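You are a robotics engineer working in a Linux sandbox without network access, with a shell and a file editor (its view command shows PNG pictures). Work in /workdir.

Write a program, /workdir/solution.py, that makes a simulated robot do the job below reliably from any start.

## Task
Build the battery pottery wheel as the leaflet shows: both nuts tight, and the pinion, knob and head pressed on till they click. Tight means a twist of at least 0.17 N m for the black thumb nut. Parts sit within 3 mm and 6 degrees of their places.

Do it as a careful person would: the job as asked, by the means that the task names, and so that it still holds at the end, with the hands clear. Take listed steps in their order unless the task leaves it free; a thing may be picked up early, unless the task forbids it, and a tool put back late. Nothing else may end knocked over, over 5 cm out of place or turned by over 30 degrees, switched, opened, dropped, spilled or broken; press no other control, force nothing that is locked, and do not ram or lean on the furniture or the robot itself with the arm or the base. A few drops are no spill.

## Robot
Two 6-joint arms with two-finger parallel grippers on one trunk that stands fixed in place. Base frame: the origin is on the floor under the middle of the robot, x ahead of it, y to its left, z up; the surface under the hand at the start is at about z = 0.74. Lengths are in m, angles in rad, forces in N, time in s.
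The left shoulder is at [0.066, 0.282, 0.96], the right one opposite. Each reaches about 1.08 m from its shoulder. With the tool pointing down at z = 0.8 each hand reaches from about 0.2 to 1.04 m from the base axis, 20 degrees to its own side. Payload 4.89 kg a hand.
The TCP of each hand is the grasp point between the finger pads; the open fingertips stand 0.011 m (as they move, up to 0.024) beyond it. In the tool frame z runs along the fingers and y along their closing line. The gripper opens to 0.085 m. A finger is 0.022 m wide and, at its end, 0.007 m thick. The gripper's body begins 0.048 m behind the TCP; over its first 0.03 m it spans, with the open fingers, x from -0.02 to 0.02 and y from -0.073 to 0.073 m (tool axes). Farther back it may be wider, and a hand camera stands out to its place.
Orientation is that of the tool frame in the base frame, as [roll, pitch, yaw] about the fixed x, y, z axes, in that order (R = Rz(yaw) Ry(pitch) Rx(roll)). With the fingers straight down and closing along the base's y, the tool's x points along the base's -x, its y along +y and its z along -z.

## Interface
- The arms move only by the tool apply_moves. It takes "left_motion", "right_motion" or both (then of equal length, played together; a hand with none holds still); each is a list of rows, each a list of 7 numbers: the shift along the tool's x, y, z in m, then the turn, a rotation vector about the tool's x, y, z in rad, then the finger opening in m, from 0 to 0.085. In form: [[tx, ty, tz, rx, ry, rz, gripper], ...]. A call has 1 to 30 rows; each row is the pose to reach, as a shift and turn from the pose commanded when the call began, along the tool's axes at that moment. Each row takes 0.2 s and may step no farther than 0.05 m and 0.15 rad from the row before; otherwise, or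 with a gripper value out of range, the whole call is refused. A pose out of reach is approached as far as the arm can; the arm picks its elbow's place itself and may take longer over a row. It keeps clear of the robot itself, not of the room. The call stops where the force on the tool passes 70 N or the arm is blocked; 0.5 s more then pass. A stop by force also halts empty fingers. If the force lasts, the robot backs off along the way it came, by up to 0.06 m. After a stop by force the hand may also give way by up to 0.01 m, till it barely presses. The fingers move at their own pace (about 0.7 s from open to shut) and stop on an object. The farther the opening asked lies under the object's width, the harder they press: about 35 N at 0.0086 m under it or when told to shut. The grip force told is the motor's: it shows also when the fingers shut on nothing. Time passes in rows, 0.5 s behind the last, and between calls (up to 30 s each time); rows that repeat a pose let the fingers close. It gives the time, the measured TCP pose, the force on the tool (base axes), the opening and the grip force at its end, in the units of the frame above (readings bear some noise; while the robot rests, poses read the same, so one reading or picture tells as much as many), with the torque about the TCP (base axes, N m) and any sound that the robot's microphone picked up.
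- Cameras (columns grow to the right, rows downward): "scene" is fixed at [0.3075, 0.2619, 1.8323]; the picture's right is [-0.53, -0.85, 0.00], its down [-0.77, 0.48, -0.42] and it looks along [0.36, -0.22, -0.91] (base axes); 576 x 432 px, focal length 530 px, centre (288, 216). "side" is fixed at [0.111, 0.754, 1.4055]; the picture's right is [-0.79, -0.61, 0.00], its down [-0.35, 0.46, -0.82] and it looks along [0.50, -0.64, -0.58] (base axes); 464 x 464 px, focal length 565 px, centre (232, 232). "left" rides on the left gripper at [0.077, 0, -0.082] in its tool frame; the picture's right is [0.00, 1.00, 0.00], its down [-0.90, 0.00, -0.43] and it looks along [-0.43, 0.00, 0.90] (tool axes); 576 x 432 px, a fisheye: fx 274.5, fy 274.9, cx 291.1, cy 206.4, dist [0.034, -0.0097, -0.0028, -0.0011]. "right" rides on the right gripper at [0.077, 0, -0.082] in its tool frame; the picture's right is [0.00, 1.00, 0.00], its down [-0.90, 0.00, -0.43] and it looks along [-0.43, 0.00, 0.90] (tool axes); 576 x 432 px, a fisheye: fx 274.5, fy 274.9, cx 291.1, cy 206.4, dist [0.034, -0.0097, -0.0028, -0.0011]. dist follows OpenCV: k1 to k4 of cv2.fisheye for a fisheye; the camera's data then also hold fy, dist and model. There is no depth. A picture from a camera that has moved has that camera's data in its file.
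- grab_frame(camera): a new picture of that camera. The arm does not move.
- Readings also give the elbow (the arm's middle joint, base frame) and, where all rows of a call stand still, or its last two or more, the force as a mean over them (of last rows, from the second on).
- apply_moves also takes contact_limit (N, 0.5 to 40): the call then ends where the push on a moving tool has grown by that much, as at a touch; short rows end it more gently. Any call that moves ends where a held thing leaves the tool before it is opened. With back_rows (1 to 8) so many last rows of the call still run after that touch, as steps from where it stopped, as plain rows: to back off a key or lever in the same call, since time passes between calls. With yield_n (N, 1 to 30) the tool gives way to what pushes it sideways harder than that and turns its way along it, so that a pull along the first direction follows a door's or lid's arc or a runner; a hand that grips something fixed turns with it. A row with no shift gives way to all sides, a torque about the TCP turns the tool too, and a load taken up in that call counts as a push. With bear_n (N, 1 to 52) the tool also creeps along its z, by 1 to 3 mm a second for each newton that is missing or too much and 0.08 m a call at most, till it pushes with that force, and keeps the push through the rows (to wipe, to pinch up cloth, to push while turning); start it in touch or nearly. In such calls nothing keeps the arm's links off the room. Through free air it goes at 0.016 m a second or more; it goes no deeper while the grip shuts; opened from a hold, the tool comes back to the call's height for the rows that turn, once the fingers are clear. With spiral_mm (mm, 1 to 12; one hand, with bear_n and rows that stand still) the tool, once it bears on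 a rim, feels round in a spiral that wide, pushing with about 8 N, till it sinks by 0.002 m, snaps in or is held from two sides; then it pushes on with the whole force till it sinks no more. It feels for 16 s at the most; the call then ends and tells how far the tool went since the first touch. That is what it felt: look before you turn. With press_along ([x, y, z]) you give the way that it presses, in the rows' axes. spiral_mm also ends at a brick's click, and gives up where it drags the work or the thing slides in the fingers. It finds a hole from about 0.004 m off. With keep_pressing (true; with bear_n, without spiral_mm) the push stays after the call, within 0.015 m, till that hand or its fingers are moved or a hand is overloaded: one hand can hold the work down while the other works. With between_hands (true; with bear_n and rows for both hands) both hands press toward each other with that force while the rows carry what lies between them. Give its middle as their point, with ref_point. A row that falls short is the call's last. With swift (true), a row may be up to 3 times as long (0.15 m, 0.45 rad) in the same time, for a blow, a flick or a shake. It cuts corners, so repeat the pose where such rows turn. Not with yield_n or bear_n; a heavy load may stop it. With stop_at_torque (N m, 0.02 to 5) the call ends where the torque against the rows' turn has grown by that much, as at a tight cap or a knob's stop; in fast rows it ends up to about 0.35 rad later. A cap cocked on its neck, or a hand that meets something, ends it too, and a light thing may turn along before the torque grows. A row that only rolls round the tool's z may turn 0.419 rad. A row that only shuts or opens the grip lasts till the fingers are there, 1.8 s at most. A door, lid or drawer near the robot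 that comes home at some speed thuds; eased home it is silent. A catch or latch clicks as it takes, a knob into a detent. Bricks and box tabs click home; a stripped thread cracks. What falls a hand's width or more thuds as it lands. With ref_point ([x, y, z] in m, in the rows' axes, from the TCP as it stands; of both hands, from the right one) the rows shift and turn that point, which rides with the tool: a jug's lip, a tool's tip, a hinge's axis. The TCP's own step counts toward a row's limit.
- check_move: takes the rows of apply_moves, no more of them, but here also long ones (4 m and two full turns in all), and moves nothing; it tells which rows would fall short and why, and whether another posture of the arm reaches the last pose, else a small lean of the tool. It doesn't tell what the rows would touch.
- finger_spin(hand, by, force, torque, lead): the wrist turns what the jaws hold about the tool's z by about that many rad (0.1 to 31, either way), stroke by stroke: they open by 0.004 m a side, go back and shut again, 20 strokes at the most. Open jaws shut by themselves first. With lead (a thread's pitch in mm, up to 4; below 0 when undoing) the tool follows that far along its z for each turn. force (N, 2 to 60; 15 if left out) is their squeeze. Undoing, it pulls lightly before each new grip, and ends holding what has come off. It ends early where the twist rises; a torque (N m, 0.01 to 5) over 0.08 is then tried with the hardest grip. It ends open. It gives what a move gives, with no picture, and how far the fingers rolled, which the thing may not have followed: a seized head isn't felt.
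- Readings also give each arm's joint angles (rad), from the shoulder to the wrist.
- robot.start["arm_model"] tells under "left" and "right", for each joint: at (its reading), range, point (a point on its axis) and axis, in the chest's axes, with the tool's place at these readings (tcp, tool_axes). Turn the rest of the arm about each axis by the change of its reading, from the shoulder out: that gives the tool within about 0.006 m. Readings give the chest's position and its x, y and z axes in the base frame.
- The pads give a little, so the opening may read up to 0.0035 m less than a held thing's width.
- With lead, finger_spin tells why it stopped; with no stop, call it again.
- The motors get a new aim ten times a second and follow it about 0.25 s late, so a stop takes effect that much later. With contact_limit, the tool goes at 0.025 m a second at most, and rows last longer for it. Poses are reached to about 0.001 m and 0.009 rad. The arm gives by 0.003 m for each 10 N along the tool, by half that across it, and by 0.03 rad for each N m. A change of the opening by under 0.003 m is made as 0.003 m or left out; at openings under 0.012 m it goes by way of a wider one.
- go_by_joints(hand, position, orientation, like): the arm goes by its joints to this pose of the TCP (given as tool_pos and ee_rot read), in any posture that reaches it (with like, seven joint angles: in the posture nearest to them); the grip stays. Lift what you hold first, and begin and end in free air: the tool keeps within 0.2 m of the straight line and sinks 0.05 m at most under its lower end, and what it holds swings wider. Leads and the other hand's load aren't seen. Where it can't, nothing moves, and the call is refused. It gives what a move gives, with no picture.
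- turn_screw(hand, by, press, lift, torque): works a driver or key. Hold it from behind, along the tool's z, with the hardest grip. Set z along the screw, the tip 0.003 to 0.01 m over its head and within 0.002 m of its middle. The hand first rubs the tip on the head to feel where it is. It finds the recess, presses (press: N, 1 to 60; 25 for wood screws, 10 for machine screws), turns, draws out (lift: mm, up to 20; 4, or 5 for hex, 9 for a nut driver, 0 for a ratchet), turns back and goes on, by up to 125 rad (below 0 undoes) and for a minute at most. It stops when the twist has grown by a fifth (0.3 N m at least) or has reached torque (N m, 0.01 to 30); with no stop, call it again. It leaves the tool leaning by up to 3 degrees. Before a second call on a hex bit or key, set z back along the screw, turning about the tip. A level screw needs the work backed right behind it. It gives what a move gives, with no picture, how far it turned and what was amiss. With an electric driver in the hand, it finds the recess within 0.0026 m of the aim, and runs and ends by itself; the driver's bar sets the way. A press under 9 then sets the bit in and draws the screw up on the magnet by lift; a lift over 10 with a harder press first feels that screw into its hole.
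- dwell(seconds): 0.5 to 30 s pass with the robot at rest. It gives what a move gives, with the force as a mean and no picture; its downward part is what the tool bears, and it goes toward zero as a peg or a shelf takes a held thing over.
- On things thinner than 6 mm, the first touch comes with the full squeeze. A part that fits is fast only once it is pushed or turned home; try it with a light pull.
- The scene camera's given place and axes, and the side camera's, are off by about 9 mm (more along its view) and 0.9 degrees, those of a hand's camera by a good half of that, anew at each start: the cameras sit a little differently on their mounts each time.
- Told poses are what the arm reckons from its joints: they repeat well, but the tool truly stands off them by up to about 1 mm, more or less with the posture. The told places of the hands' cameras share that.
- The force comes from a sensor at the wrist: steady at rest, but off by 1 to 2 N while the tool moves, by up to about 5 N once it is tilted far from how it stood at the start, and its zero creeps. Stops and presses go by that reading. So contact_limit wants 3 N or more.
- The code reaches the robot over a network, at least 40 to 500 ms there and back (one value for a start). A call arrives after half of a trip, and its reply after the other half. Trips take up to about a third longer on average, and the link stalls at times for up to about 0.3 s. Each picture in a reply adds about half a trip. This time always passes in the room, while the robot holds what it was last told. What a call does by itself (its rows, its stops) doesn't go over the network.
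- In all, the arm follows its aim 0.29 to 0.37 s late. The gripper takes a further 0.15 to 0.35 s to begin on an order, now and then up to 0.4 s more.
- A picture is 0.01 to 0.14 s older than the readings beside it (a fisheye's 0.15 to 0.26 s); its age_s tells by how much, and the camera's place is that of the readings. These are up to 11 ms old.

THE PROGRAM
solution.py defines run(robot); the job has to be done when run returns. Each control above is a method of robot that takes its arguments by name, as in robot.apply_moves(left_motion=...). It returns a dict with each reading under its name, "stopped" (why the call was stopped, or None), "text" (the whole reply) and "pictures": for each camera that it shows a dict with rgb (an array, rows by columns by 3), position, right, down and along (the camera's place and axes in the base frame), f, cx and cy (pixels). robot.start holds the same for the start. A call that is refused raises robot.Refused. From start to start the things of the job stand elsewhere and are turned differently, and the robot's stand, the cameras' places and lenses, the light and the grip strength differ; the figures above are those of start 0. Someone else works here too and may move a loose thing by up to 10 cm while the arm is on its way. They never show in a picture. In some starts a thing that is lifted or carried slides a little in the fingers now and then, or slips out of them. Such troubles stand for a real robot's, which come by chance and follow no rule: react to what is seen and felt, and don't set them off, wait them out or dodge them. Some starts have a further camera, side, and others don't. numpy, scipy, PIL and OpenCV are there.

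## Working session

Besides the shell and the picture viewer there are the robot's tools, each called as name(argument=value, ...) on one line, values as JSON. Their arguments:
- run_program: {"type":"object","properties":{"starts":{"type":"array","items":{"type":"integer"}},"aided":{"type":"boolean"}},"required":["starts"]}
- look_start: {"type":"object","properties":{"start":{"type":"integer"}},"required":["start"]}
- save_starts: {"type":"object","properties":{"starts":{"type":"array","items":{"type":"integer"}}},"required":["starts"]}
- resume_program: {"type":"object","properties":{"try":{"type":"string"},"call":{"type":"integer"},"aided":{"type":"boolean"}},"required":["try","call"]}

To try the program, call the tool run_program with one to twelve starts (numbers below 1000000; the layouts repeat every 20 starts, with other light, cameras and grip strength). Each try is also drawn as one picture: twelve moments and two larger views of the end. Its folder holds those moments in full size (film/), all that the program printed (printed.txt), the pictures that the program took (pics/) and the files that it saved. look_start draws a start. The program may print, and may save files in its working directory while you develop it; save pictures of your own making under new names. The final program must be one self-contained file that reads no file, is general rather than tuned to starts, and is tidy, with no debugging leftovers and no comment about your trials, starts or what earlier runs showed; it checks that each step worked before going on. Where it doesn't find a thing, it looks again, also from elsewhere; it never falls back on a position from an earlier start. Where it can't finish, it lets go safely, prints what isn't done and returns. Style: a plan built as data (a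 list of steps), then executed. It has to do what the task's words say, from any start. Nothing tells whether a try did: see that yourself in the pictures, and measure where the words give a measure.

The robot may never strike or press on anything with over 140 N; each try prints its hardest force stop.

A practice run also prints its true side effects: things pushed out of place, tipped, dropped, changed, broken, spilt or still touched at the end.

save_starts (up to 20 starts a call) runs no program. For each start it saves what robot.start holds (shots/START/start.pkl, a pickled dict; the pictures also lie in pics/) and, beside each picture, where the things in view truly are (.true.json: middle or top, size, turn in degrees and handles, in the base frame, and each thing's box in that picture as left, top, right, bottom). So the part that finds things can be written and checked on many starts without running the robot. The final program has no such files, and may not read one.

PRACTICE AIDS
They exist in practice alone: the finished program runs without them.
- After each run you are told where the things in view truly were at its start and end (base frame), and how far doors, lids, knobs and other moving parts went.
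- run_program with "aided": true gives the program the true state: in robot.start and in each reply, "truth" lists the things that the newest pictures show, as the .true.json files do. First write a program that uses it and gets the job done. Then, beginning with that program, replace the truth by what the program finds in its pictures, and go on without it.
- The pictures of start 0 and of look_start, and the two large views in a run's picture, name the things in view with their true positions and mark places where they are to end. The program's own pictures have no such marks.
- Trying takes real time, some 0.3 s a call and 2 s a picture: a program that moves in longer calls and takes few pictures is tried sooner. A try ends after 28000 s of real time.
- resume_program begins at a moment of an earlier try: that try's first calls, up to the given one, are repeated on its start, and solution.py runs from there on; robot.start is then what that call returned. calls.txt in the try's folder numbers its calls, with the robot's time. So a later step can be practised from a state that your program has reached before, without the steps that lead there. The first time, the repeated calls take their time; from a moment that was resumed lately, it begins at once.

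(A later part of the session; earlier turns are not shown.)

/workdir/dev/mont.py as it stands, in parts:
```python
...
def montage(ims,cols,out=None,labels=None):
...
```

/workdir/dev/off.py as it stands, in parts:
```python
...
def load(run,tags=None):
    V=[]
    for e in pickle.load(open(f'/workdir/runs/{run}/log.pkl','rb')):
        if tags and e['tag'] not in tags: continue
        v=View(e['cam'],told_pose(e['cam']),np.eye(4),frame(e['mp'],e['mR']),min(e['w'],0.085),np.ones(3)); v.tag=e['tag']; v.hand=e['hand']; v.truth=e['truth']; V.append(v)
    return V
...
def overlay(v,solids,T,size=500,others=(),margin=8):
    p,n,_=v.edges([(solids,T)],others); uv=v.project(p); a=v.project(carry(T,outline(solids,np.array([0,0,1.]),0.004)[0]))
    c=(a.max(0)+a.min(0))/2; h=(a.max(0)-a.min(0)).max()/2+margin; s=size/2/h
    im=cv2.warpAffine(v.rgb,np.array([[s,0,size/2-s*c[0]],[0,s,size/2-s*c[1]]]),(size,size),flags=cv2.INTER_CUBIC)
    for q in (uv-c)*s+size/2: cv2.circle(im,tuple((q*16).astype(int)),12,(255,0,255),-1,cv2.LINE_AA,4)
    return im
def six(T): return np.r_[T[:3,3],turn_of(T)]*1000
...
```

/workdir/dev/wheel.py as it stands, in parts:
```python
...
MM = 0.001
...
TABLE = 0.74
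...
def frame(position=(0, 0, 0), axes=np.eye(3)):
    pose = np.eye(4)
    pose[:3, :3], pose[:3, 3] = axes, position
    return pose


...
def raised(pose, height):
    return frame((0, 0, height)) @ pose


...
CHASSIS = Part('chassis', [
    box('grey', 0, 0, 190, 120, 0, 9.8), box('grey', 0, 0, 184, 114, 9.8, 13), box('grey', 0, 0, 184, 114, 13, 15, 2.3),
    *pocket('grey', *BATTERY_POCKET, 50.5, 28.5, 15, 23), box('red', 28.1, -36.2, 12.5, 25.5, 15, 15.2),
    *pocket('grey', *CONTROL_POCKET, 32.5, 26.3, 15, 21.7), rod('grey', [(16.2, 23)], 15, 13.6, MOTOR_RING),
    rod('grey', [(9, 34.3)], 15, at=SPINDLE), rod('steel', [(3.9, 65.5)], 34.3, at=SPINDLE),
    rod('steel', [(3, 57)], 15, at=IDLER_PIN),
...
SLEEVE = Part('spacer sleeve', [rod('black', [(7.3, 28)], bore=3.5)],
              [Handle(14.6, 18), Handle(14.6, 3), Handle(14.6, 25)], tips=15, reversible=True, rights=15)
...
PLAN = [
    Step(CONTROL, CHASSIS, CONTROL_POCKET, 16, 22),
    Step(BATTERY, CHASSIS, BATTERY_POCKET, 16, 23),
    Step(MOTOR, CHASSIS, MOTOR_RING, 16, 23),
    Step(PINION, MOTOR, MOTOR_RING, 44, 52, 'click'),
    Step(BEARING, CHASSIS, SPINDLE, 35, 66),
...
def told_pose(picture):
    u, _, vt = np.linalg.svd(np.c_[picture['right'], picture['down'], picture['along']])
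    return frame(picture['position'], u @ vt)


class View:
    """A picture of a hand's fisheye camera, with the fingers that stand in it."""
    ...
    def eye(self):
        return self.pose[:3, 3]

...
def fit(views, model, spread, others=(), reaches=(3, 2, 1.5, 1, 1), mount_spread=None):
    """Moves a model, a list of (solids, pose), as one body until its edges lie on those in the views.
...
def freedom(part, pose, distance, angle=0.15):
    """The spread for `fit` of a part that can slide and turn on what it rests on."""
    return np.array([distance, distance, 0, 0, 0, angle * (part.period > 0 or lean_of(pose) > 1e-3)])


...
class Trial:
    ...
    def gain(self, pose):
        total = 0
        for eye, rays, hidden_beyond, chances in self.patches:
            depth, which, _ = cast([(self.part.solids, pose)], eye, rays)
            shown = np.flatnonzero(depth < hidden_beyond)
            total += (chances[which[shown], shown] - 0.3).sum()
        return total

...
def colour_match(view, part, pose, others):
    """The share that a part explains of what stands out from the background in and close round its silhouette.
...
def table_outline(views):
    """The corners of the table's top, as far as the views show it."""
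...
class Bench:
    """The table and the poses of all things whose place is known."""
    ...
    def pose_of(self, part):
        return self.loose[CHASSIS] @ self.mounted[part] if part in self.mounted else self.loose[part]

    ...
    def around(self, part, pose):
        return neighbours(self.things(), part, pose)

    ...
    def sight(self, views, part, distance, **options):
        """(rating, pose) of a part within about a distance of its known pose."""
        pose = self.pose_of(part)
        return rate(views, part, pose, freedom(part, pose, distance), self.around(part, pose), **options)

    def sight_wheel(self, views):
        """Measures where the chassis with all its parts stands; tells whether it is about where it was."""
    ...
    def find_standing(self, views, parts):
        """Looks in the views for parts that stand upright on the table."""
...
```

```bash
cd /workdir; ls runs/028_start65/pics | grep png | sed -n 25,80p | tr '\n' ' '; cat tmp/m2.py; cat dev/mont.py; cat dev/off.py
```

```text
067_right.png 069_right.png 072_right.png 078_right.png 082_left.png 085_left.png 088_left.png 090_left.png 097_left.png 099_left.png 103_left.png 105_left.png 107_left.png 115_left.png 119_right.png 122_right.png 124_right.png 127_right.png 133_right.png 136_right.png 139_right.png 141_right.png 143_right.png 148_right.png 154_right.png 160_right.png 162_right.png 164_right.png 168_left.png 170_left.png 172_left.png 174_left.png 178_right.png 180_right.png 182_right.png 184_right.png 187_right.png 189_right.png 191_right.png 195_right.png 197_right.png 199_right.png 203_left.png 205_left.png 207_left.png 209_left.png 212_right.png 214_right.png 217_right.png 219_right.png 223_left.png 225_left.png 227_left.png 229_left.png 232_right.png 234_right.png import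 glob,json,cv2,sys,numpy as np
sys.path.insert(0,'dev'); from mont import montage
ims=[];lab=[]
for a in sys.argv[1:]:
    run,n=a.split(':')
    fs=sorted(glob.glob(f'runs/{run}/pics/*.png'),key=lambda f:int(f.split('/')[-1].split('_')[0]))
    fs=[f for f in fs if 'left' in f or 'right' in f][-int(n):]
    ims+=[cv2.resize(cv2.imread(f)[60:380,130:450,::-1],(112,112),interpolation=cv2.INTER_AREA) for f in fs]; lab+=[f.split('/')[-1][:-4][:5] for f in fs]
montage(ims,14,'tmp/a.png',lab)
import sys, cv2, numpy as np
def montage(ims,cols,out=None,labels=None):
    h=max(i.shape[0] for i in ims); w=max(i.shape[1] for i in ims); rows=(len(ims)+cols-1)//cols
    W=np.zeros((h*rows,w*cols,3),np.uint8)
    for k,i in enumerate(ims):
        if i.ndim==2: i=np.dstack([i]*3)
        y,x=h*(k//cols),w*(k%cols); W[y:y+i.shape[0],x:x+i.shape[1]]=i
        if labels: cv2.putText(W,str(labels[k]),(x+3,y+14),0,0.45,(0,255,255),1,cv2.LINE_AA)
    if out: cv2.imwrite(out,W[...,::-1])
    return W
if __name__=='__main__':
    cols=int(sys.argv[1]); sc=float(sys.argv[2]); fs=sys.argv[3:]
    montage([cv2.resize(cv2.imread(f)[...,::-1],None,fx=sc,fy=sc,interpolation=cv2.INTER_AREA if sc<1 else cv2.INTER_CUBIC) for f in fs],cols,'/workdir/tmp/a.png',[f.split('/')[-1][:-4] for f in fs])
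import os; os.environ['OMP_NUM_THREADS']=os.environ['OPENBLAS_NUM_THREADS']='1'
import sys,pickle,glob,time; sys.path.insert(0,'/workdir/dev')
import wheel
from wheel import *
from mont import montage
np.set_printoptions(suppress=True,precision=2,linewidth=170)
NAMES={'wheel chassis':CHASSIS,'battery pack':BATTERY,'blue speed control':CONTROL,'motor':MOTOR,'black spacer sleeve':SLEEVE,'brass thrust bearing':BEARING,'yellow idler gear':IDLER,'spindle gear':SPINDLE_GEAR,'green wheel cover':COVER,'purple slip pan':PAN,'teal guide post':POST,'teal guide arm':GUIDE_ARM,'red pinion':PINION,'white speed knob':KNOB}
def true_poses(truth):
    out={}; nuts=list(NUTS)
    for t in truth:
        if t['name']=='black thumb nut':
            if not nuts: continue
            p=nuts.pop(0)
        elif t['name'] in NAMES: p=NAMES[t['name']]
        else: continue
        T=upright(*t['centre'][:2],t['foot_top_z'][0],np.radians(t['yaw']))
        if p is GUIDE_ARM: T=T@frame((-0.0227,0,0))
        out[p]=T
    return out
def load(run,tags=None):
    V=[]
    for e in pickle.load(open(f'/workdir/runs/{run}/log.pkl','rb')):
        if tags and e['tag'] not in tags: continue
        v=View(e['cam'],told_pose(e['cam']),np.eye(4),frame(e['mp'],e['mR']),min(e['w'],0.085),np.ones(3)); v.tag=e['tag']; v.hand=e['hand']; v.truth=e['truth']; V.append(v)
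    return V
def all_truth(V):
    d={}
    for v in V:
        for t in v.truth or []: d[(t['name'],round(t['centre'][0],2),round(t['centre'][1],2))]=t
    return true_poses(d.values())
def overlay(v,solids,T,size=500,others=(),margin=8):
    p,n,_=v.edges([(solids,T)],others); uv=v.project(p); a=v.project(carry(T,outline(solids,np.array([0,0,1.]),0.004)[0]))
    c=(a.max(0)+a.min(0))/2; h=(a.max(0)-a.min(0)).max()/2+margin; s=size/2/h
    im=cv2.warpAffine(v.rgb,np.array([[s,0,size/2-s*c[0]],[0,s,size/2-s*c[1]]]),(size,size),flags=cv2.INTER_CUBIC)
    for q in (uv-c)*s+size/2: cv2.circle(im,tuple((q*16).astype(int)),12,(255,0,255),-1,cv2.LINE_AA,4)
    return im
def six(T): return np.r_[T[:3,3],turn_of(T)]*1000
def views(run):
    """Views of a harness run, by picture number."""
    import cv2
    V={}
    for e in pickle.load(open(f'/workdir/runs/{run}/views.pkl','rb')):
        V[e['n']]=e
    return V
def view(run,e):
    import cv2
    rgb=cv2.imread(sorted((f for f in glob.glob(f'/workdir/runs/{run}/pics/*.png') if '/000_' not in f),key=lambda f:int(f.split('/')[-1].split('_')[0]))[e['n']-1])[...,::-1].copy()
    if 'GAIN' in os.environ: rgb=np.clip(rgb*np.array(eval(os.environ['GAIN']))+np.random.default_rng(0).normal(0,1.5,rgb.shape),0,255).astype(np.uint8)
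    v=View(dict(rgb=rgb,f=e['focal'][0],fy=e['focal'][1],cx=e['centre'][0],cy=e['centre'][1],dist=e['dist'][:4][::-1]),e['told'],inv(e['told'])@e['pose'],e['tool'],min(e['w'],0.085),np.ones(3))
    v.truth=e['truth']; v.hand=e['hand']; return v
```

```bash
cd /workdir; P=runs/028_start65/pics; python dev/mont.py 3 0.8 $P/119_right.png $P/122_right.png $P/127_right.png $P/133_right.png $P/136_right.png $P/139_right.png $P/141_right.png $P/143_right.png $P/148_right.png
```

```text
(no output)
```

View /workdir/tmp/a.png

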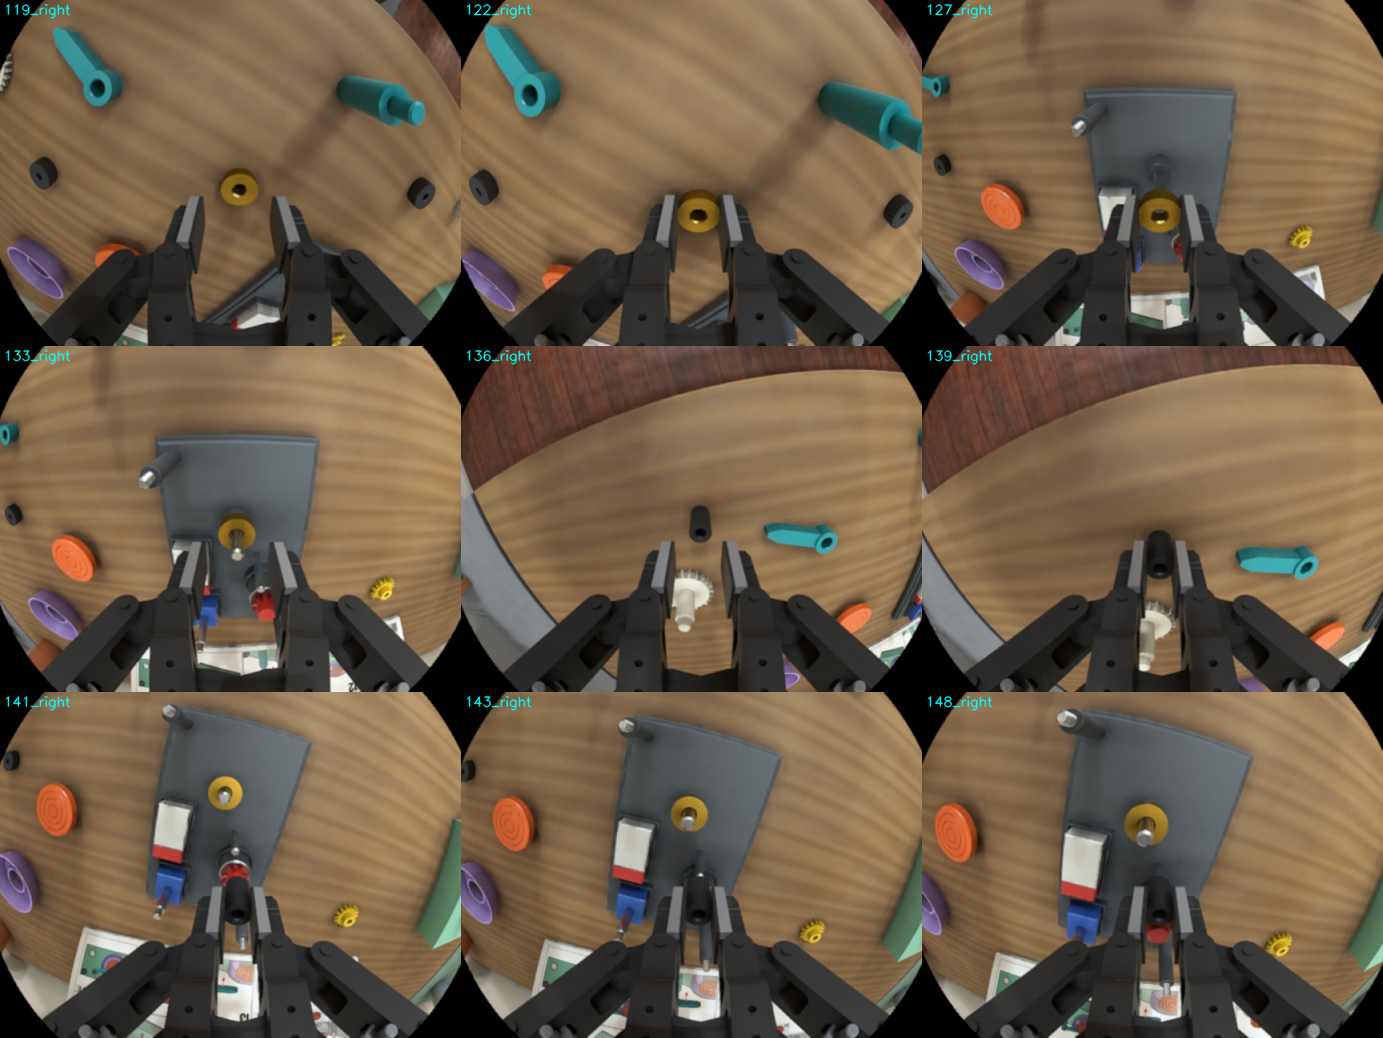

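```bash
cd /workdir; P=runs/028_start65/pics; python - <<'E'
import sys,cv2; sys.path.insert(0,'dev'); from mont import montage
P='runs/028_start65/pics/'
fs=['143_right','148_right','154_right','160_right','162_right','164_right','187_right','189_right','191_right']
montage([cv2.resize(cv2.imread(P+f+'.png')[110:350,170:410,::-1],None,fx=1.7,fy=1.7,interpolation=cv2.INTER_CUBIC) for f in fs],3,'tmp/a.png',fs)
E
for f in 141 143 148 154; do python -c "
import json;d=json.load(open('$P/${f}_right.json'));print({k:d[k] for k in d if k in('position','along')})"; done
```

```text
{'position': [0.7334, -0.0334, 0.9429], 'along': [0.4152, 0.1027, -0.9039]}
{'position': [0.7228, -0.0365, 0.9269], 'along': [0.4166, 0.0915, -0.9045]}
{'position': [0.7229, -0.0366, 0.9029], 'along': [0.4152, 0.1032, -0.9039]}
{'position': [0.7233, -0.0366, 0.9089], 'along': [0.4142, 0.1022, -0.9044]}
```

View /workdir/tmp/a.png

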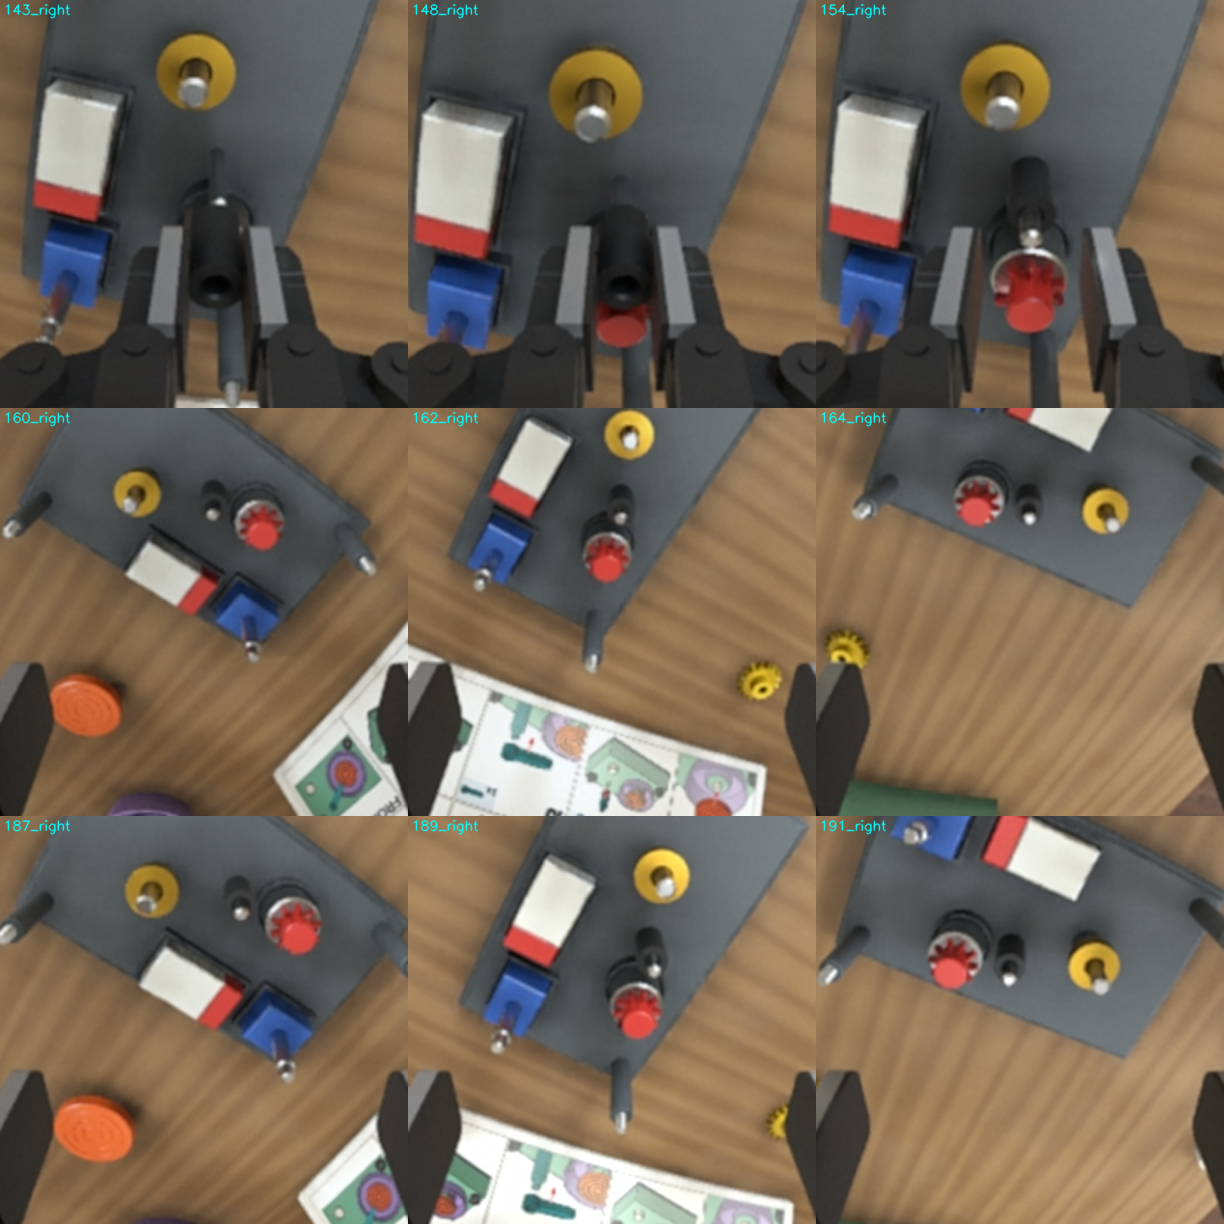

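```bash
cd /workdir; cat dev/src/30_vision.py; cat tmp/d.py
```

```text
# ---------------------------------------------------------------- pictures

WIDE_REACHES = (6, 4, 2.5, 1.5, 1, 1)       # pixels within which a fit looks for edges, round by round
STRESS_HUE = 1.3 * np.eye(3) - 0.6 / 3      # weighs changes of hue more than changes of brightness


def tip_reach(opening):
    """How far the fingertips stand beyond the TCP at this opening."""
    return np.sqrt(0.057 ** 2 - (opening / 2 - 0.0067) ** 2) - 0.0326


@lru_cache(100)
def gripper(opening):
    """Boxes that enclose the fingers and the gripper's body, in the tool frame."""
    half, tip = opening / 2 / MM, tip_reach(opening) / MM
    fingers = [link for s in (-1, 1) for link in (
        box('black', 0, s * (half + 4), 22.5, 8, tip - 20, tip),
        box('black', 0, s * (half + 7), 22.5, 14, tip - 42, tip - 20),
        box('black', 0, s * (half + 19), 40, 38, -70, tip - 35))]
    return fingers + [box('black', 0, 0, 76, 130, -160, -50)]


def sample(image, pixels):
    flat = pixels.reshape(-1, 2).astype(np.float32)
    rows = np.zeros((len(flat) // 1024 + 1, 1024, 2), np.float32)
    rows.reshape(-1, 2)[:len(flat)] = flat
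    values = cv2.remap(image, rows, None, cv2.INTER_LINEAR, borderMode=cv2.BORDER_REPLICATE)
    return values.reshape(-1, *image.shape[2:])[:len(flat)].reshape(*pixels.shape[:-1], *image.shape[2:])


def told_pose(picture):
    u, _, vt = np.linalg.svd(np.c_[picture['right'], picture['down'], picture['along']])
    return frame(picture['position'], u @ vt)


class View:
    """A picture of a hand's fisheye camera, with the fingers that stand in it."""

    def __init__(self, picture, told, mount, tool, opening, usual_gain):
        self.rgb = picture['rgb']
        self.told, self.pose, self.tool = told, told @ mount, tool
        self.screens = [(gripper(opening), tool)]       # the fingers and what they hold
        self.focal = np.array([picture['f'], picture['fy']])
        self.centre = np.array([picture['cx'], picture['cy']])
        self.distortion = [*picture['dist'][::-1], 1]
        self.gain = self.exposure(usual_gain)
        self.light = {}     # on the level faces of each material: below 0 is shade, 1 is glare
        smooth = cv2.GaussianBlur((self.rgb @ STRESS_HUE).astype(np.float32), (0, 0), 0.6)
        self.slopes = [cv2.Scharr(smooth, -1, 1 - k, k, scale=1 / 32) for k in (0, 1)]

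    @property
    def eye(self):
        return self.pose[:3, 3]

    def exposure(self, usual):
        """How bright each channel is, judged by the bare table if enough of it shows."""
        pixels = lattice((0, 0), np.array(self.rgb.shape[1::-1]) - 1, 5).reshape(-1, 2)
        colours, (x, y, _) = sample(self.rgb, pixels) + 1.0, self.on_table(self.rays(pixels)).T
        red, green, blue = colours.T
        wooden = ((abs(red / green - 1.35) < 0.22) | (red > 250)) & (abs(blue / green - 0.68) < 0.13) & (green > 45)
        wooden &= (x > 0.45) & (x < 1.15) & (abs(y) < 0.6) & self.inside(pixels)
        if wooden.mean() < 0.03:
            return usual
        wood = np.median(colours[wooden], axis=0)
        gain, clipped = wood / WOOD, wood > 248
        return np.where(clipped, np.maximum(gain, gain[~clipped].mean()), gain)

    def on_table(self, rays):
        return self.eye + rays * (TABLE - self.eye[2]) / np.minimum(rays[..., 2:], -1e-6)

    def pixels(self, local):
        across = np.maximum(np.hypot(local[..., 0], local[..., 1]), 1e-9)
        angle = np.minimum(np.arctan2(across, local[..., 2]), 1.5)
        scale = angle * np.polyval(self.distortion, angle * angle) / across
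        return self.centre + self.focal * local[..., :2] * scale[..., None]

    def project(self, points):
        return self.pixels(carry(inv(self.pose), points))

    def rays(self, pixels):
        flat = (pixels - self.centre) / self.focal
        angle = bent = norm(flat, axis=-1, keepdims=True)
        for _ in range(4):
            angle = bent / np.polyval(self.distortion, angle * angle)
        return np.concatenate([unit(flat) * np.sin(angle), np.cos(angle)], -1) @ self.pose[:3, :3].T

    def inside(self, pixels):
        framed = ((pixels > 3) & (pixels < np.array(self.rgb.shape[1::-1]) - 4)).all(-1)
        return framed & (norm(pixels - self.centre, axis=-1) < 1.03 * self.focal[0])

    def shows(self, points, others=()):
        """Which of the points are in the picture and hidden neither by the hand nor by other things."""
        depth = cast([*self.screens, *others], self.eye, unit(points - self.eye))[0]
        return self.inside(self.project(points)) & (depth > norm(points - self.eye, axis=1) - 0.4 * MM)

    def window(self, part, pose, margin):
        """Corners of the rectangle of pixels round a part."""
        pixels = self.project(carry(pose, part.cloud))
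        return pixels.min(0) - margin, pixels.max(0) + margin

    def colours(self, scene, which, level):
        """The colours in which a scene on the table should show, given what `cast` found."""
        looks = []
        for colour in [solid.colour for solids, _ in scene for solid in solids]:
            (top, wall, glaring), light = np.array(COLOURS[colour]), self.light.get(colour, 0)
            looks.append((wall, top + light * (glaring - top if light > 0 else top)))
        wall, top = np.moveaxis(np.array(looks + [(WOOD, WOOD)])[which], 1, 0)
        return np.minimum((wall + level[:, None] * (top - wall)) * self.gain, 255)

    def paint(self, scene, pixels):
        return self.colours(scene, *cast(scene, self.eye, self.rays(pixels))[1:])

    def edges(self, model, others):
        """The edges of a model that show in this view: points, normals and the step in colour across them."""
        scene, points, tangents = [*model, *others], [], []
        for solids, pose in model:
            step = max(MM, norm(pose[:3, 3] - self.eye) * 2.5 / self.focal[0])
            local_points, local_tangents = outline(solids, carry(inv(pose), self.eye), step)
            points.append(carry(pose, local_points))
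            tangents.append(local_tangents @ pose[:3, :3].T)
        points, tangents = np.concatenate(points), np.concatenate(tangents)
        pixels, seen = self.project(points), self.shows(points, scene)
        normals = unit(self.project(points + 0.1 * MM * tangents) - pixels) @ [[0, 1], [-1, 0]]
        points, pixels, normals = points[seen], pixels[seen], normals[seen]
        sides = self.paint(scene, np.r_[pixels + 0.7 * normals, pixels - 0.7 * normals])
        steps = (sides[:len(points)] - sides[len(points):]) @ STRESS_HUE
        plain = norm(steps, axis=1) > 15
        return points[plain], normals[plain], unit(steps[plain])

    def contrast(self, pixels, normals, steps):
        """Strength of the edges at these pixels, as far as they run and change colour as expected."""
        gx, gy = (sample(slope, pixels) for slope in self.slopes)
        agreeing = np.maximum(((gx * normals[..., :1] + gy * normals[..., 1:]) * steps).sum(-1), 0)
        return agreeing ** 3 / ((gx * gx + gy * gy).sum(-1) + 1e-6)

    def nearest_edge(self, pixels, normals, steps, reach):
        """Offset along each normal to the best edge within about `reach` pixels, and its weight."""
        offsets = np.arange(-np.ceil(4 * reach) - 2, np.ceil(4 * reach) + 3) / 2
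        probes = pixels[:, None] + offsets[:, None] * normals[:, None]
        strength = self.contrast(probes, normals[:, None], steps[:, None])
        before, peak, after = strength[:, :-2], strength[:, 1:-1], strength[:, 2:]
        merit = peak * (peak >= before) * (peak > after) * np.exp(-0.5 * (offsets[1:-1] / reach) ** 2)
        best = np.arange(len(pixels)), merit.argmax(1)
        before, peak, after, found = before[best], peak[best], after[best], merit[best] > 0
        offset = found * (offsets[best[1] + 1] + 0.25 * (before - after) / np.minimum(before - 2 * peak + after, -1e-6))
        return offset, found * peak ** 2 / (peak ** 2 + 16) / (1 + (1.5 * offset / reach) ** 2)


def fit(views, model, spread, others=(), reaches=(3, 2, 1.5, 1, 1), mount_spread=None):
    """Moves a model, a list of (solids, pose), as one body until its edges lie on those in the views.

    `spread` tells how far its first member may be expected to shift along and turn about the base's axes. With
    `mount_spread` the camera's error on its mount is solved for too, and is put into the views.
    Returns the first member's pose and the share of the model's edges that the views bear out.
    """
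    spread = np.r_[spread, np.zeros(6) if mount_spread is None else mount_spread]
    pivot, free, state = frame(model[0][1][:3, 3]), np.flatnonzero(spread), np.zeros(12)

    def pixels(view, points, state):
        camera = view.pose if mount_spread is None else view.told @ nudge(state[6:])
        return view.pixels(carry(inv(camera) @ pivot @ nudge(state[:6]), points))

    if mount_spread is not None:
        mount = inv(views[0].told) @ views[0].pose
        state[6:] = *mount[:3, 3], *turn_of(mount)
    for reach in reaches:
        now = pivot @ nudge(state[:6])
        normal = np.diag(spread[free] ** -2.0)
        pull, weights = -normal @ state[free], []
        for view in views:
            points, normals, steps = view.edges([(solids, now @ inv(pivot) @ pose) for solids, pose in model], others)
            points = carry(inv(now), points)
            at = pixels(view, points, state)
            offset, weight = view.nearest_edge(at, normals, steps, reach)
            rates = np.array([((pixels(view, points, state + 1e-6 * np.eye(12)[i]) - at) * normals).sum(1) * 1e6
                              for i in free])
            normal, pull = normal + (rates * weight) @ rates.T, pull + rates @ (weight * offset)
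            weights.append(weight)
        state[free] += np.linalg.solve(normal, pull)
        for view in views if mount_spread is not None else ():
            view.pose = view.told @ nudge(state[6:])
    weights = np.concatenate(weights)
    return pivot @ nudge(state[:6]) @ inv(pivot) @ model[0][1], weights.sum() / (len(weights) + 5)


def freedom(part, pose, distance, angle=0.15):
    """The spread for `fit` of a part that can slide and turn on what it rests on."""
    return np.array([distance, distance, 0, 0, 0, angle * (part.period > 0 or lean_of(pose) > 1e-3)])


import sys; sys.path.insert(0,'/workdir/tmp')
from k import *
M=pickle.load(open('tmp/mounts.pkl','rb'))
for run in sys.argv[1:]:
    R={}
    wheel.note=lambda *a,**kw: R.__setitem__(a[1][-6:]+str(len(R)),round(float(a[2]),2)) if a[0]=='found' else None
    if run<'007':
        V=load(run)
        for v in V: v.pose=v.told@M[int(run[-1]),v.hand]
    else: V=survey(run)
    tr=all_truth(V); t0=time.time()
    b=Bench(); b.table=table_outline(V)
    for g in ([CHASSIS],[LEAFLET],[s.part for s in PLAN]): b.find_standing(V,g)
    m1=[p.name for p in b.missing()]; b.find_standing(V,b.missing())
    e=max((float(round(min(apart(b.loose[p],tr[q]) for q in tr if q.name==p.name)*1000,1)),p.name) for p in tr if p in b.loose)
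    y=max((float(round(abs(np.degrees(wrap(yaw_of(b.loose[p])-yaw_of(tr[p]),p.period*DEG))),1)),p.name) for p in tr if p in b.loose and p.keyed); e=(e,y)
    n=len(b.loose); b.forget_gone(V)
    print(run,n,len(b.loose),sorted(R.items(),key=lambda x:x[1])[:3],'worst',e,round(time.time()-t0),m1,[p.name for p in b.missing()],flush=True)
```

```bash
cd /workdir; cat dev/src/40_finding.py
```

```text
# ---------------------------------------------------------------- finding things

def likeness(seen, expected):
    """How well colours agree, from 0 to 1. Shade counts for little, hue for much."""
    ratio = np.log(seen + np.float32(35)) - np.log(expected + np.float32(35))
    shade = ratio.mean(-1)
    hue = ((ratio - shade[..., None]) ** 2).sum(-1)
    return np.exp(-0.5 * (hue / 0.11 ** 2 + (shade / np.where(shade < 0, 0.4, 0.25)) ** 2))


def likeness_to(view, colours, seen):
    """Likeness to the best of the named materials."""
    blends = np.array([(0, 1, 0), (0.5, 0.5, 0), (1, 0, 0), (0.6, 0, 0.4), (0.2, 0, 0.8), (-0.2, 0, 1.2)])
    faces = np.minimum(np.concatenate([blends @ COLOURS[colour] for colour in colours]) * view.gain, 255)
    return np.max([likeness(seen, face) for face in faces.astype(np.float32)], axis=0)


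def likeness_to_wood(view, seen):
    """Likeness to the table, which an overexposed picture shows in its true hue only in the shade."""
    wood = WOOD * view.gain
    return np.maximum(likeness(seen, np.minimum(wood, 255)), likeness(seen, wood * min(1, 255 / wood.max())))


def inland(corners, points):
    """How far inside a convex, counter-clockwise outline the points lie."""
    inward = unit(np.roll(corners, -1, 0) - corners) @ [[0, 1], [-1, 0]]
    return (points[..., :2] @ inward.T - (corners * inward).sum(1)).min(-1)


class Backdrop:
    """A view at half size, and how well the table and the things already known explain each pixel."""

    def __init__(self, view, known, table):
        self.view = view
        self.seen = cv2.pyrDown(view.rgb).astype(np.float32)
        pixels = lattice((0, 0), np.array(self.seen.shape[:2]) - 1, 1)[..., ::-1] * 2
        rays = view.rays(pixels)
        self.explained = likeness_to_wood(view, self.seen)
        self.open = inland(table, view.on_table(rays)) > 0.008
        for part, pose in known:
            low, high = view.window(part, pose, 6)
            near = ((pixels >= low) & (pixels <= high)).all(-1)
            which, level = np.full(near.shape, -1), np.zeros(near.shape)
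            _, which[near], level[near] = cast([(part.solids, pose)], view.eye, rays[near])
            covered, fits = maximum_filter(which >= 0, 3), np.ones(near.shape)
            if part is not LEAFLET:
                fits[covered] = likeness_to(view, {solid.colour for solid in part.solids}, self.seen[covered])
            # A dark part stands out from the chassis only if the plate's even grey is taken strictly.
            plate = ~maximum_filter((which != 2) | (level < 0.99), 3)
            if part is CHASSIS and plate.any():
                fits[plate] = likeness(self.seen[plate], np.median(self.seen[plate], axis=0)) ** 2
                fits *= 3
            self.explained[covered] = np.maximum(self.explained, fits)[covered]
            self.open |= covered
        unscreened = cast(view.screens, view.eye, rays.reshape(-1, 3))[1] < 0
        self.open &= view.inside(pixels) & unscreened.reshape(self.open.shape)

    def novelty(self, colours):
        """For each pixel, the chance that it shows one of the materials where none is known to be."""
        fits = likeness_to(self.view, colours, self.seen)
        return (fits / (fits + self.explained + 0.03)).astype(np.float32)


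def candidates(backdrops, part, points, allowed, count):
    """Of the allowed points of a lattice, those at which the views agree on something of the part's colour."""
    total, weight = 0, 0.3
    for backdrop in backdrops:
        view = backdrop.view
        size = min((part.high - part.low)[:2]) / 2 * view.focal[0] / 2 / (view.eye[2] - TABLE)
        novelty, shown = np.maximum(backdrop.novelty([part.colour]), 0.2) - 0.2, backdrop.open.astype(np.float32)
        inner, outer = (cv2.GaussianBlur(novelty * shown, (0, 0), k * size)
                        / (cv2.GaussianBlur(shown, (0, 0), k * size) + 0.01) for k in (0.5, 1.5))
        pixels = view.project(points)
        trust = sample(shown, pixels / 2) * view.inside(pixels) * unit(view.eye - points)[..., 2] ** 4
        total, weight = total + trust * sample(inner - 0.7 * outer, pixels / 2), weight + trust
    votes = allowed * total / weight
    peaks = (votes == maximum_filter(votes, 7)) & (votes > max(0.02, 0.2 * votes.max()))
    return points[peaks][np.argsort(-votes[peaks])[:count]]


class Trial:
    """Rates poses of a part near one point by how its colours fill its silhouette, and only that."""

    def __init__(self, backdrops, part, point, others):
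        self.part, self.patches = part, []
        reach = norm(part.high - part.middle) * 1.2 + 10 * MM
        for backdrop in backdrops:
            view = backdrop.view
            radius = reach * view.focal[0] / norm(point - view.eye)
            patch = lattice((-radius, -radius), (radius, radius), max(1, radius / 22))
            pixels = view.project(point) + patch.reshape(-1, 2)
            pixels = pixels[view.inside(pixels) & (sample(backdrop.open.astype(np.float32), pixels / 2) > 0.9)]
            rays, seen = view.rays(pixels), sample(view.rgb.astype(np.float32), pixels)
            explained = sample(backdrop.explained.astype(np.float32), pixels / 2)
            fits = {colour: likeness_to(view, [colour], seen) for colour in {s.colour for s in part.solids}}
            chances = np.array([fits[s.colour] / (fits[s.colour] + explained + 0.03) for s in part.solids])
            self.patches.append((view.eye, rays, cast(others, view.eye, rays)[0], chances))

    def gain(self, pose):
        total = 0
        for eye, rays, hidden_beyond, chances in self.patches:
            depth, which, _ = cast([(self.part.solids, pose)], eye, rays)
            shown = np.flatnonzero(depth < hidden_beyond)
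            total += (chances[which[shown], shown] - 0.3).sum()
        return total

    def climb(self, pose, steps):
        """Improves a pose by shifts and by turns about the part's middle, in ever smaller steps."""
        best, middle = self.gain(pose), frame(self.part.middle)
        for scale in (1, 0.5, 0.25):
            for _ in range(4):
                before = best
                for step in np.diag(steps)[np.flatnonzero(steps)] * scale:
                    for sign in (1, -1):
                        tried = pose @ middle @ nudge(sign * step) @ inv(middle)
                        gain = self.gain(tried)
                        if gain > best:
                            best, pose = gain, tried
                            break
                if best == before:
                    break
        return best, pose


def colour_match(view, part, pose, others):
    """The share that a part explains of what stands out from the background in and close round its silhouette.

    Also sets how the part's material is lit in the view.
    """
    low, high = view.window(part, pose, 10)
    grid = lattice(low, high, max(1, (high - low).max() / 70))
    shape, pixels, scene = grid.shape[:2], grid.reshape(-1, 2), [(part.solids, pose), *others]
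    rays = view.rays(pixels)
    _, which, level = cast(scene, view.eye, rays)
    own = (which >= 0) & (which < len(part.solids))
    near = maximum_filter(own.reshape(shape), 11).ravel() & view.inside(pixels)
    near &= cast(view.screens, view.eye, rays)[1] < 0
    if (own & near).sum() < 20:
        return 0.0
    seen, inner = np.log(sample(view.rgb, pixels)[near] + 35.0), maximum_filter(own.reshape(shape), 3).ravel()[near]

    def misfit(colours):
        colours = cv2.GaussianBlur(colours.reshape(*shape, 3), (0, 0), 1).reshape(-1, 3)
        error = seen - np.log(colours[near] + 35)
        error -= 0.75 * error.mean(1, keepdims=True)
        return ((error - 0.8 * error.mean()) ** 2).sum(1)

    def misfit_in(light):
        view.light[part.colour] = light
        return misfit(view.colours(scene, which, level))[inner].sum()

    under_hand = norm(carry(pose, part.middle) - view.tool[:3, 3]) < 0.07
    best = misfit_in(min((0, 0.4, 0.8, 1.2) + (-0.25, -0.45, -0.65) * bool(under_hand), key=misfit_in))
    bare = misfit(view.paint(others, pixels))
    alike = np.min([misfit(view.colours(scene, 0 * which, 0 * level + facing)) for facing in (0, 0.5, 1)], axis=0)
    return max(0, bare[inner].sum() - best) / (bare[inner].sum() + np.maximum(bare - alike, 0)[~inner].sum())


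def rate(views, part, pose, spread, others, **options):
    """Fits a part from a pose; gives how sure it is that the part is there, from 0 to 1, and the fitted pose."""
    for view in views:
        colour_match(view, part, pose, others)
    phases = (0, -1 / 3, 1 / 3) if isinstance(part.solids[0], Gear) else (0,)
    starts = [pose @ upright(0, 0, 0, phase * part.period * DEG) for phase in phases]
    pose, support = max((fit(views, [(part.solids, start)], spread, others, **options) for start in starts),
                        key=lambda result: result[1])
    return support * np.mean([colour_match(view, part, pose, others) for view in views]) ** 2, pose


def cloud_of(things):
    return np.concatenate([np.zeros((0, 3))] + [carry(pose, part.cloud) for part, pose in things])


def neighbours(known, part, pose):
    return [(thing.solids, at) for thing, at in known
            if thing is not part and apart(at, pose) < thing.radius + part.radius + 0.05]


def headroom(points, known):
    """Height of each point over the table, or over the top of what is known to stand there."""
    eye = points.mean(0) + (0, 0, 100)
    depth = cast([(part.solids, pose) for part, pose in known], eye, unit(points - eye))[0]
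    return np.minimum(depth - norm(points - eye, axis=1), points[:, 2] - TABLE)


def best_views(backdrops, part, point, count=3):
    """The backdrops that show a place largest and from most nearly above."""
    def merit(backdrop):
        view = backdrop.view
        shown = view.shows(point + lattice((-1, -1, 0), (1, 1, 0), 1).reshape(-1, 3) * 0.6 * part.radius).mean()
        return shown ** 2 * (view.eye[2] - point[2]) / norm(view.eye - point) ** 2
    merits = np.array([merit(backdrop) for backdrop in backdrops])
    return [backdrops[i] for i in np.argsort(-merits)[:count] if merits[i] >= 0.2 * merits.max()]


def match_standing(backdrops, part, point, yaws, known):
    """The best (rating, pose) of a part that stands upright with its core near a point."""
    chosen, others = best_views(backdrops, part, point), neighbours(known, part, frame(point))
    trial = Trial(chosen, part, point, others)
    core, views = frame(part.core), [backdrop.view for backdrop in chosen]
    starts = sorted((upright(*point, yaw) @ inv(core) for yaw in yaws), key=trial.gain)[-4:]
    steps = [part.radius / 6, part.radius / 6, 0, 0, 0, 0.15 * part.keyed]
    pose = max((trial.climb(start, steps) for start in starts), key=lambda result: result[0])[1]
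    reaches = (12, 8, 5, 3, 2, 1.5) if part.radius > 0.1 else (3, 2, 1.5, 1, 1)
    matches = [rate(views, part, pose, freedom(part, pose, 0.01), others, reaches=reaches)]
    if part.period == 360:      # its outline may be much the same when it is turned round
        twin = matches[0][1] @ frame(part.middle) @ upright(0, 0, 0, np.pi) @ frame(-part.middle)
        matches.append(rate(views, part, twin, freedom(part, twin, 0.01), others, reaches=reaches))
    return max(matches, key=lambda match: match[0])


def settled(part, pose):
    """The nearest pose in which a part stays on the table by itself."""
    up, core = pose[2, :3], frame(part.core)
    tilt = min((0, *part.rests), key=lambda rest: abs(rest * DEG - lean_of(pose))) * DEG
    side = np.arctan2(up[1], up[0])
    side -= wrap(side, np.pi / 2) * part.keyed
    rest = np.array([np.sin(tilt) * np.cos(side), np.sin(tilt) * np.sin(side), np.cos(tilt)])
    pose = pose @ core @ frame(axes=rot(unit(np.cross(rest, up)) * np.arccos(min(1, rest @ up)))) @ inv(core)
    return raised(pose, TABLE - carry(pose, part.cloud)[:, 2].min())


def match_fallen(backdrops, part, point, known):
    """The best (rating, pose) of a part that rests in any way with its core near a point."""
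    chosen, others = best_views(backdrops, part, point), neighbours(known, part, frame(point))
    views, trial = [backdrop.view for backdrop in chosen], Trial(chosen, part, point, others)
    size, core, steepest = norm(part.high - part.middle), frame(part.core), max(part.rests) + 20

    def borne(pose):
        """From 0 to 1, how well a pose neither floats nor lies in something; only the cover is hollow."""
        heights = headroom(carry(pose, part.cloud), known)
        sunk = (heights < -2 * MM).mean() * (part is not COVER)
        return np.exp(-(sunk / 0.2) ** 2 - (max(0, heights.min()) / 0.005) ** 2)

    def refined(pose):
        rating, pose = rate(views, part, pose, np.repeat([0.005, 0.15], 3), others,
                            reaches=(12, 8) * (part is COVER) + (5, 3, 2, 1.5, 1, 1))
        cloud, rest = carry(pose, part.cloud), settled(part, pose)
        found = [(rating * borne(pose), raised(pose, max(0, TABLE - cloud[:, 2].min())))]
        if norm(carry(rest, part.cloud) - cloud, axis=1).max() < 7 * MM:
            rating, rest = rate(views, part, rest, freedom(part, rest, 0.002), others)
            found.append((1.3 * rating * borne(rest), rest))
        return found if lean_of(pose) < steepest * DEG else [(0, rest)]

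    spins, matches = range(0, part.period, 45) if part.keyed else [0], []
    for tilt in [tilt for tilt in (0, 15, 40, 65, 90, 120, 150, 180) if tilt < steepest]:
        steps = np.array([size / 6, size / 6, size / 6, 0.25 * (tilt > 0), 0.25 * (tilt > 0), 0.25 * part.keyed])
        tilted = frame(axes=rot([0, tilt * DEG, 0]))
        starts = [upright(*point, heading * DEG) @ tilted @ upright(0, 0, 0, spin * DEG) @ inv(core)
                  for heading in range(0, 360 if tilt % 180 or part.keyed else 1, 30) for spin in spins]
        for start in sorted(starts, key=trial.gain)[-2:]:
            matches += refined(trial.climb(start, steps)[1])
    # Much the same outline shows when the part is turned round or over.
    for axis in [0, 1, 2, 0, 1, 2] if part.keyed else [0, 0]:
        twin = max(matches, key=lambda match: match[0])[1] @ core @ frame(axes=rot(np.pi * np.eye(3)[axis])) @ inv(core)
        matches += refined(twin) if lean_of(twin) < steepest * DEG else []
    rating, pose = max(matches, key=lambda match: match[0])
    return rating, part.overturned(pose) if part.reversible and pose[2, 2] < 0 else pose


def table_outline(views):
    """The corners of the table's top, as far as the views show it."""
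    cells = lattice((0.2, -0.8, TABLE), (1.3, 0.8, TABLE), 0.01)[:, :, 0]
    votes = 0
    for view in views:
        shown = view.shows(cells.reshape(-1, 3)).reshape(cells.shape[:2])
        votes = votes + shown * (likeness_to_wood(view, sample(view.rgb, view.project(cells))) - 0.45)
    wooden = cv2.morphologyEx((votes > 0).astype(np.uint8), cv2.MORPH_OPEN, np.ones((7, 7))) > 0
    return cv2.convexHull(cells[wooden][:, :2].astype(np.float32))[:, 0]
```

```bash
cd /workdir; cat > tmp/u.py <<'E'
import sys,json; sys.path.insert(0,'/workdir/dev')
from off import *
wheel.note=lambda *a,**k:None
BR=frame((0.077,0,-0.0817),np.c_[(0,1,0),(-0.9027,0,-0.4303),(-0.4303,0,0.9027)])
class Run:
    def __init__(s,run):
        s.run=run
        fs=sorted((f for f in glob.glob(f'/workdir/runs/{run}/pics/*.png') if '/000_' not in f),key=lambda f:int(f.split('/')[-1].split('_')[0]))
        s.fs={int(f.split('/')[-1].split('_')[0]):f for f in fs}; s.mount={'left':np.eye(4),'right':np.eye(4)}; s.dz={'left':0,'right':0}
        s.gain={'left':np.ones(3),'right':np.ones(3)}
        s.bench=b=Bench(); allv=[]
        for h in ('left','right'):
            ns=[n for n,f in s.fs.items() if h in f][:7]; V=[s.view(n) for n in ns]
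            b.table=table_outline(allv+V[:4]); b.loose.pop(CHASSIS,None); b.find_standing(V[:4],[CHASSIS])
            pose,sup=fit(V,[(CHASSIS.solids,b.loose[CHASSIS])],[0.01,0.01,MM,0,0,0.1],reaches=(10,8,6,4,3,2,1.5,1,1),mount_spread=[0.005,0.005,0.01]+[0.012]*3)
            s.mount[h]=inv(V[0].told)@V[0].pose; s.dz[h]=pose[2,3]-TABLE; b.loose[CHASSIS]=raised(pose,-s.dz[h]); allv+=V
        b.table=table_outline(allv)
    def view(s,n,w=0.085):
        f=s.fs[n]; h='left' if 'left' in f else 'right'
        d=json.load(open(f[:-3]+'json')); d['rgb']=cv2.imread(f)[...,::-1].copy()
        told=raised(told_pose(d),-s.dz[h]); v=View(d,told,s.mount[h],told@inv(BR),w,s.gain[h]); s.gain[h]=v.gain; v.hand=h; return v
    def mount_upto(s,k):
        s.bench.mounted={st.part:st.seat for st in PLAN[:k]}
E
cat > tmp/u1.py <<'E'
from u import *
R=Run('028_start65'); b=R.bench; R.mount_upto(6)
v=R.view(154,0.0266); print(b.sight_wheel([v]))
rating,pose=b.sight([v],SLEEVE,0.002); others=b.around(SLEEVE,pose)
print(rating,fit([v],[(SLEEVE.solids,pose)],freedom(SLEEVE,pose,0.002),others,reaches=(1,))[1],six(inv(b.pose_of(SLEEVE))@pose),colour_match(v,SLEEVE,pose,others),v.light,v.gain)
ims=[overlay(v,SLEEVE.solids,pose,300,others,20)]
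for ns in ((160,162,164),(187,189,191),(133,)):
    V=[R.view(n,0.085 if n>140 else 0.036) for n in ns]; b.sight_wheel(V)
    rating,pose=b.sight(V,SLEEVE,0.002)
    print(ns,rating,fit(V,[(SLEEVE.solids,pose)],freedom(SLEEVE,pose,0.002),others,reaches=(1,))[1],six(inv(b.pose_of(SLEEVE))@pose),[colour_match(v,SLEEVE,pose,others) for v in V],[v.light for v in V])
    ims+=[overlay(v,SLEEVE.solids,pose,300,others,20) for v in V]
montage(ims,4,'/workdir/tmp/a.png')
E
cd tmp && python u1.py; cd ..; grep -h -B3 "placed" runs/0{15,18}*/notes.txt | grep -A0 placed | wc -l
```

```text
True
3.423821059595667e-05 0.22908518565694408 [ 0.03  0.23  0.    0.    0.   -0.  ] 0.012286665844890325 {'black': -0.45} [0.83 0.89 0.92]
(160, 162, 164) 0.010453446166749916 0.30643800050604897 [ 0.05  0.23  0.    0.    0.   -0.  ] [np.float64(0.0), np.float64(0.022202734216095206), np.float64(0.5478913902477018)] [{'black': 0}, {'black': 0}, {'black': 0.4}]
(187, 189, 191) 0.020617187733403385 0.42458516209711444 [-0.03  0.2   0.    0.    0.   -0.  ] [np.float64(0.0), np.float64(0.10505877808484201), np.float64(0.5718852242443233)] [{'black': 0}, {'black': 0}, {'black': 0.4}]
(133,) 0.0 0.06239809133402138 [ 0.13 -0.73  0.    0.    0.   -0.  ] [np.float64(0.0)] [{'black': 0}]
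359
```

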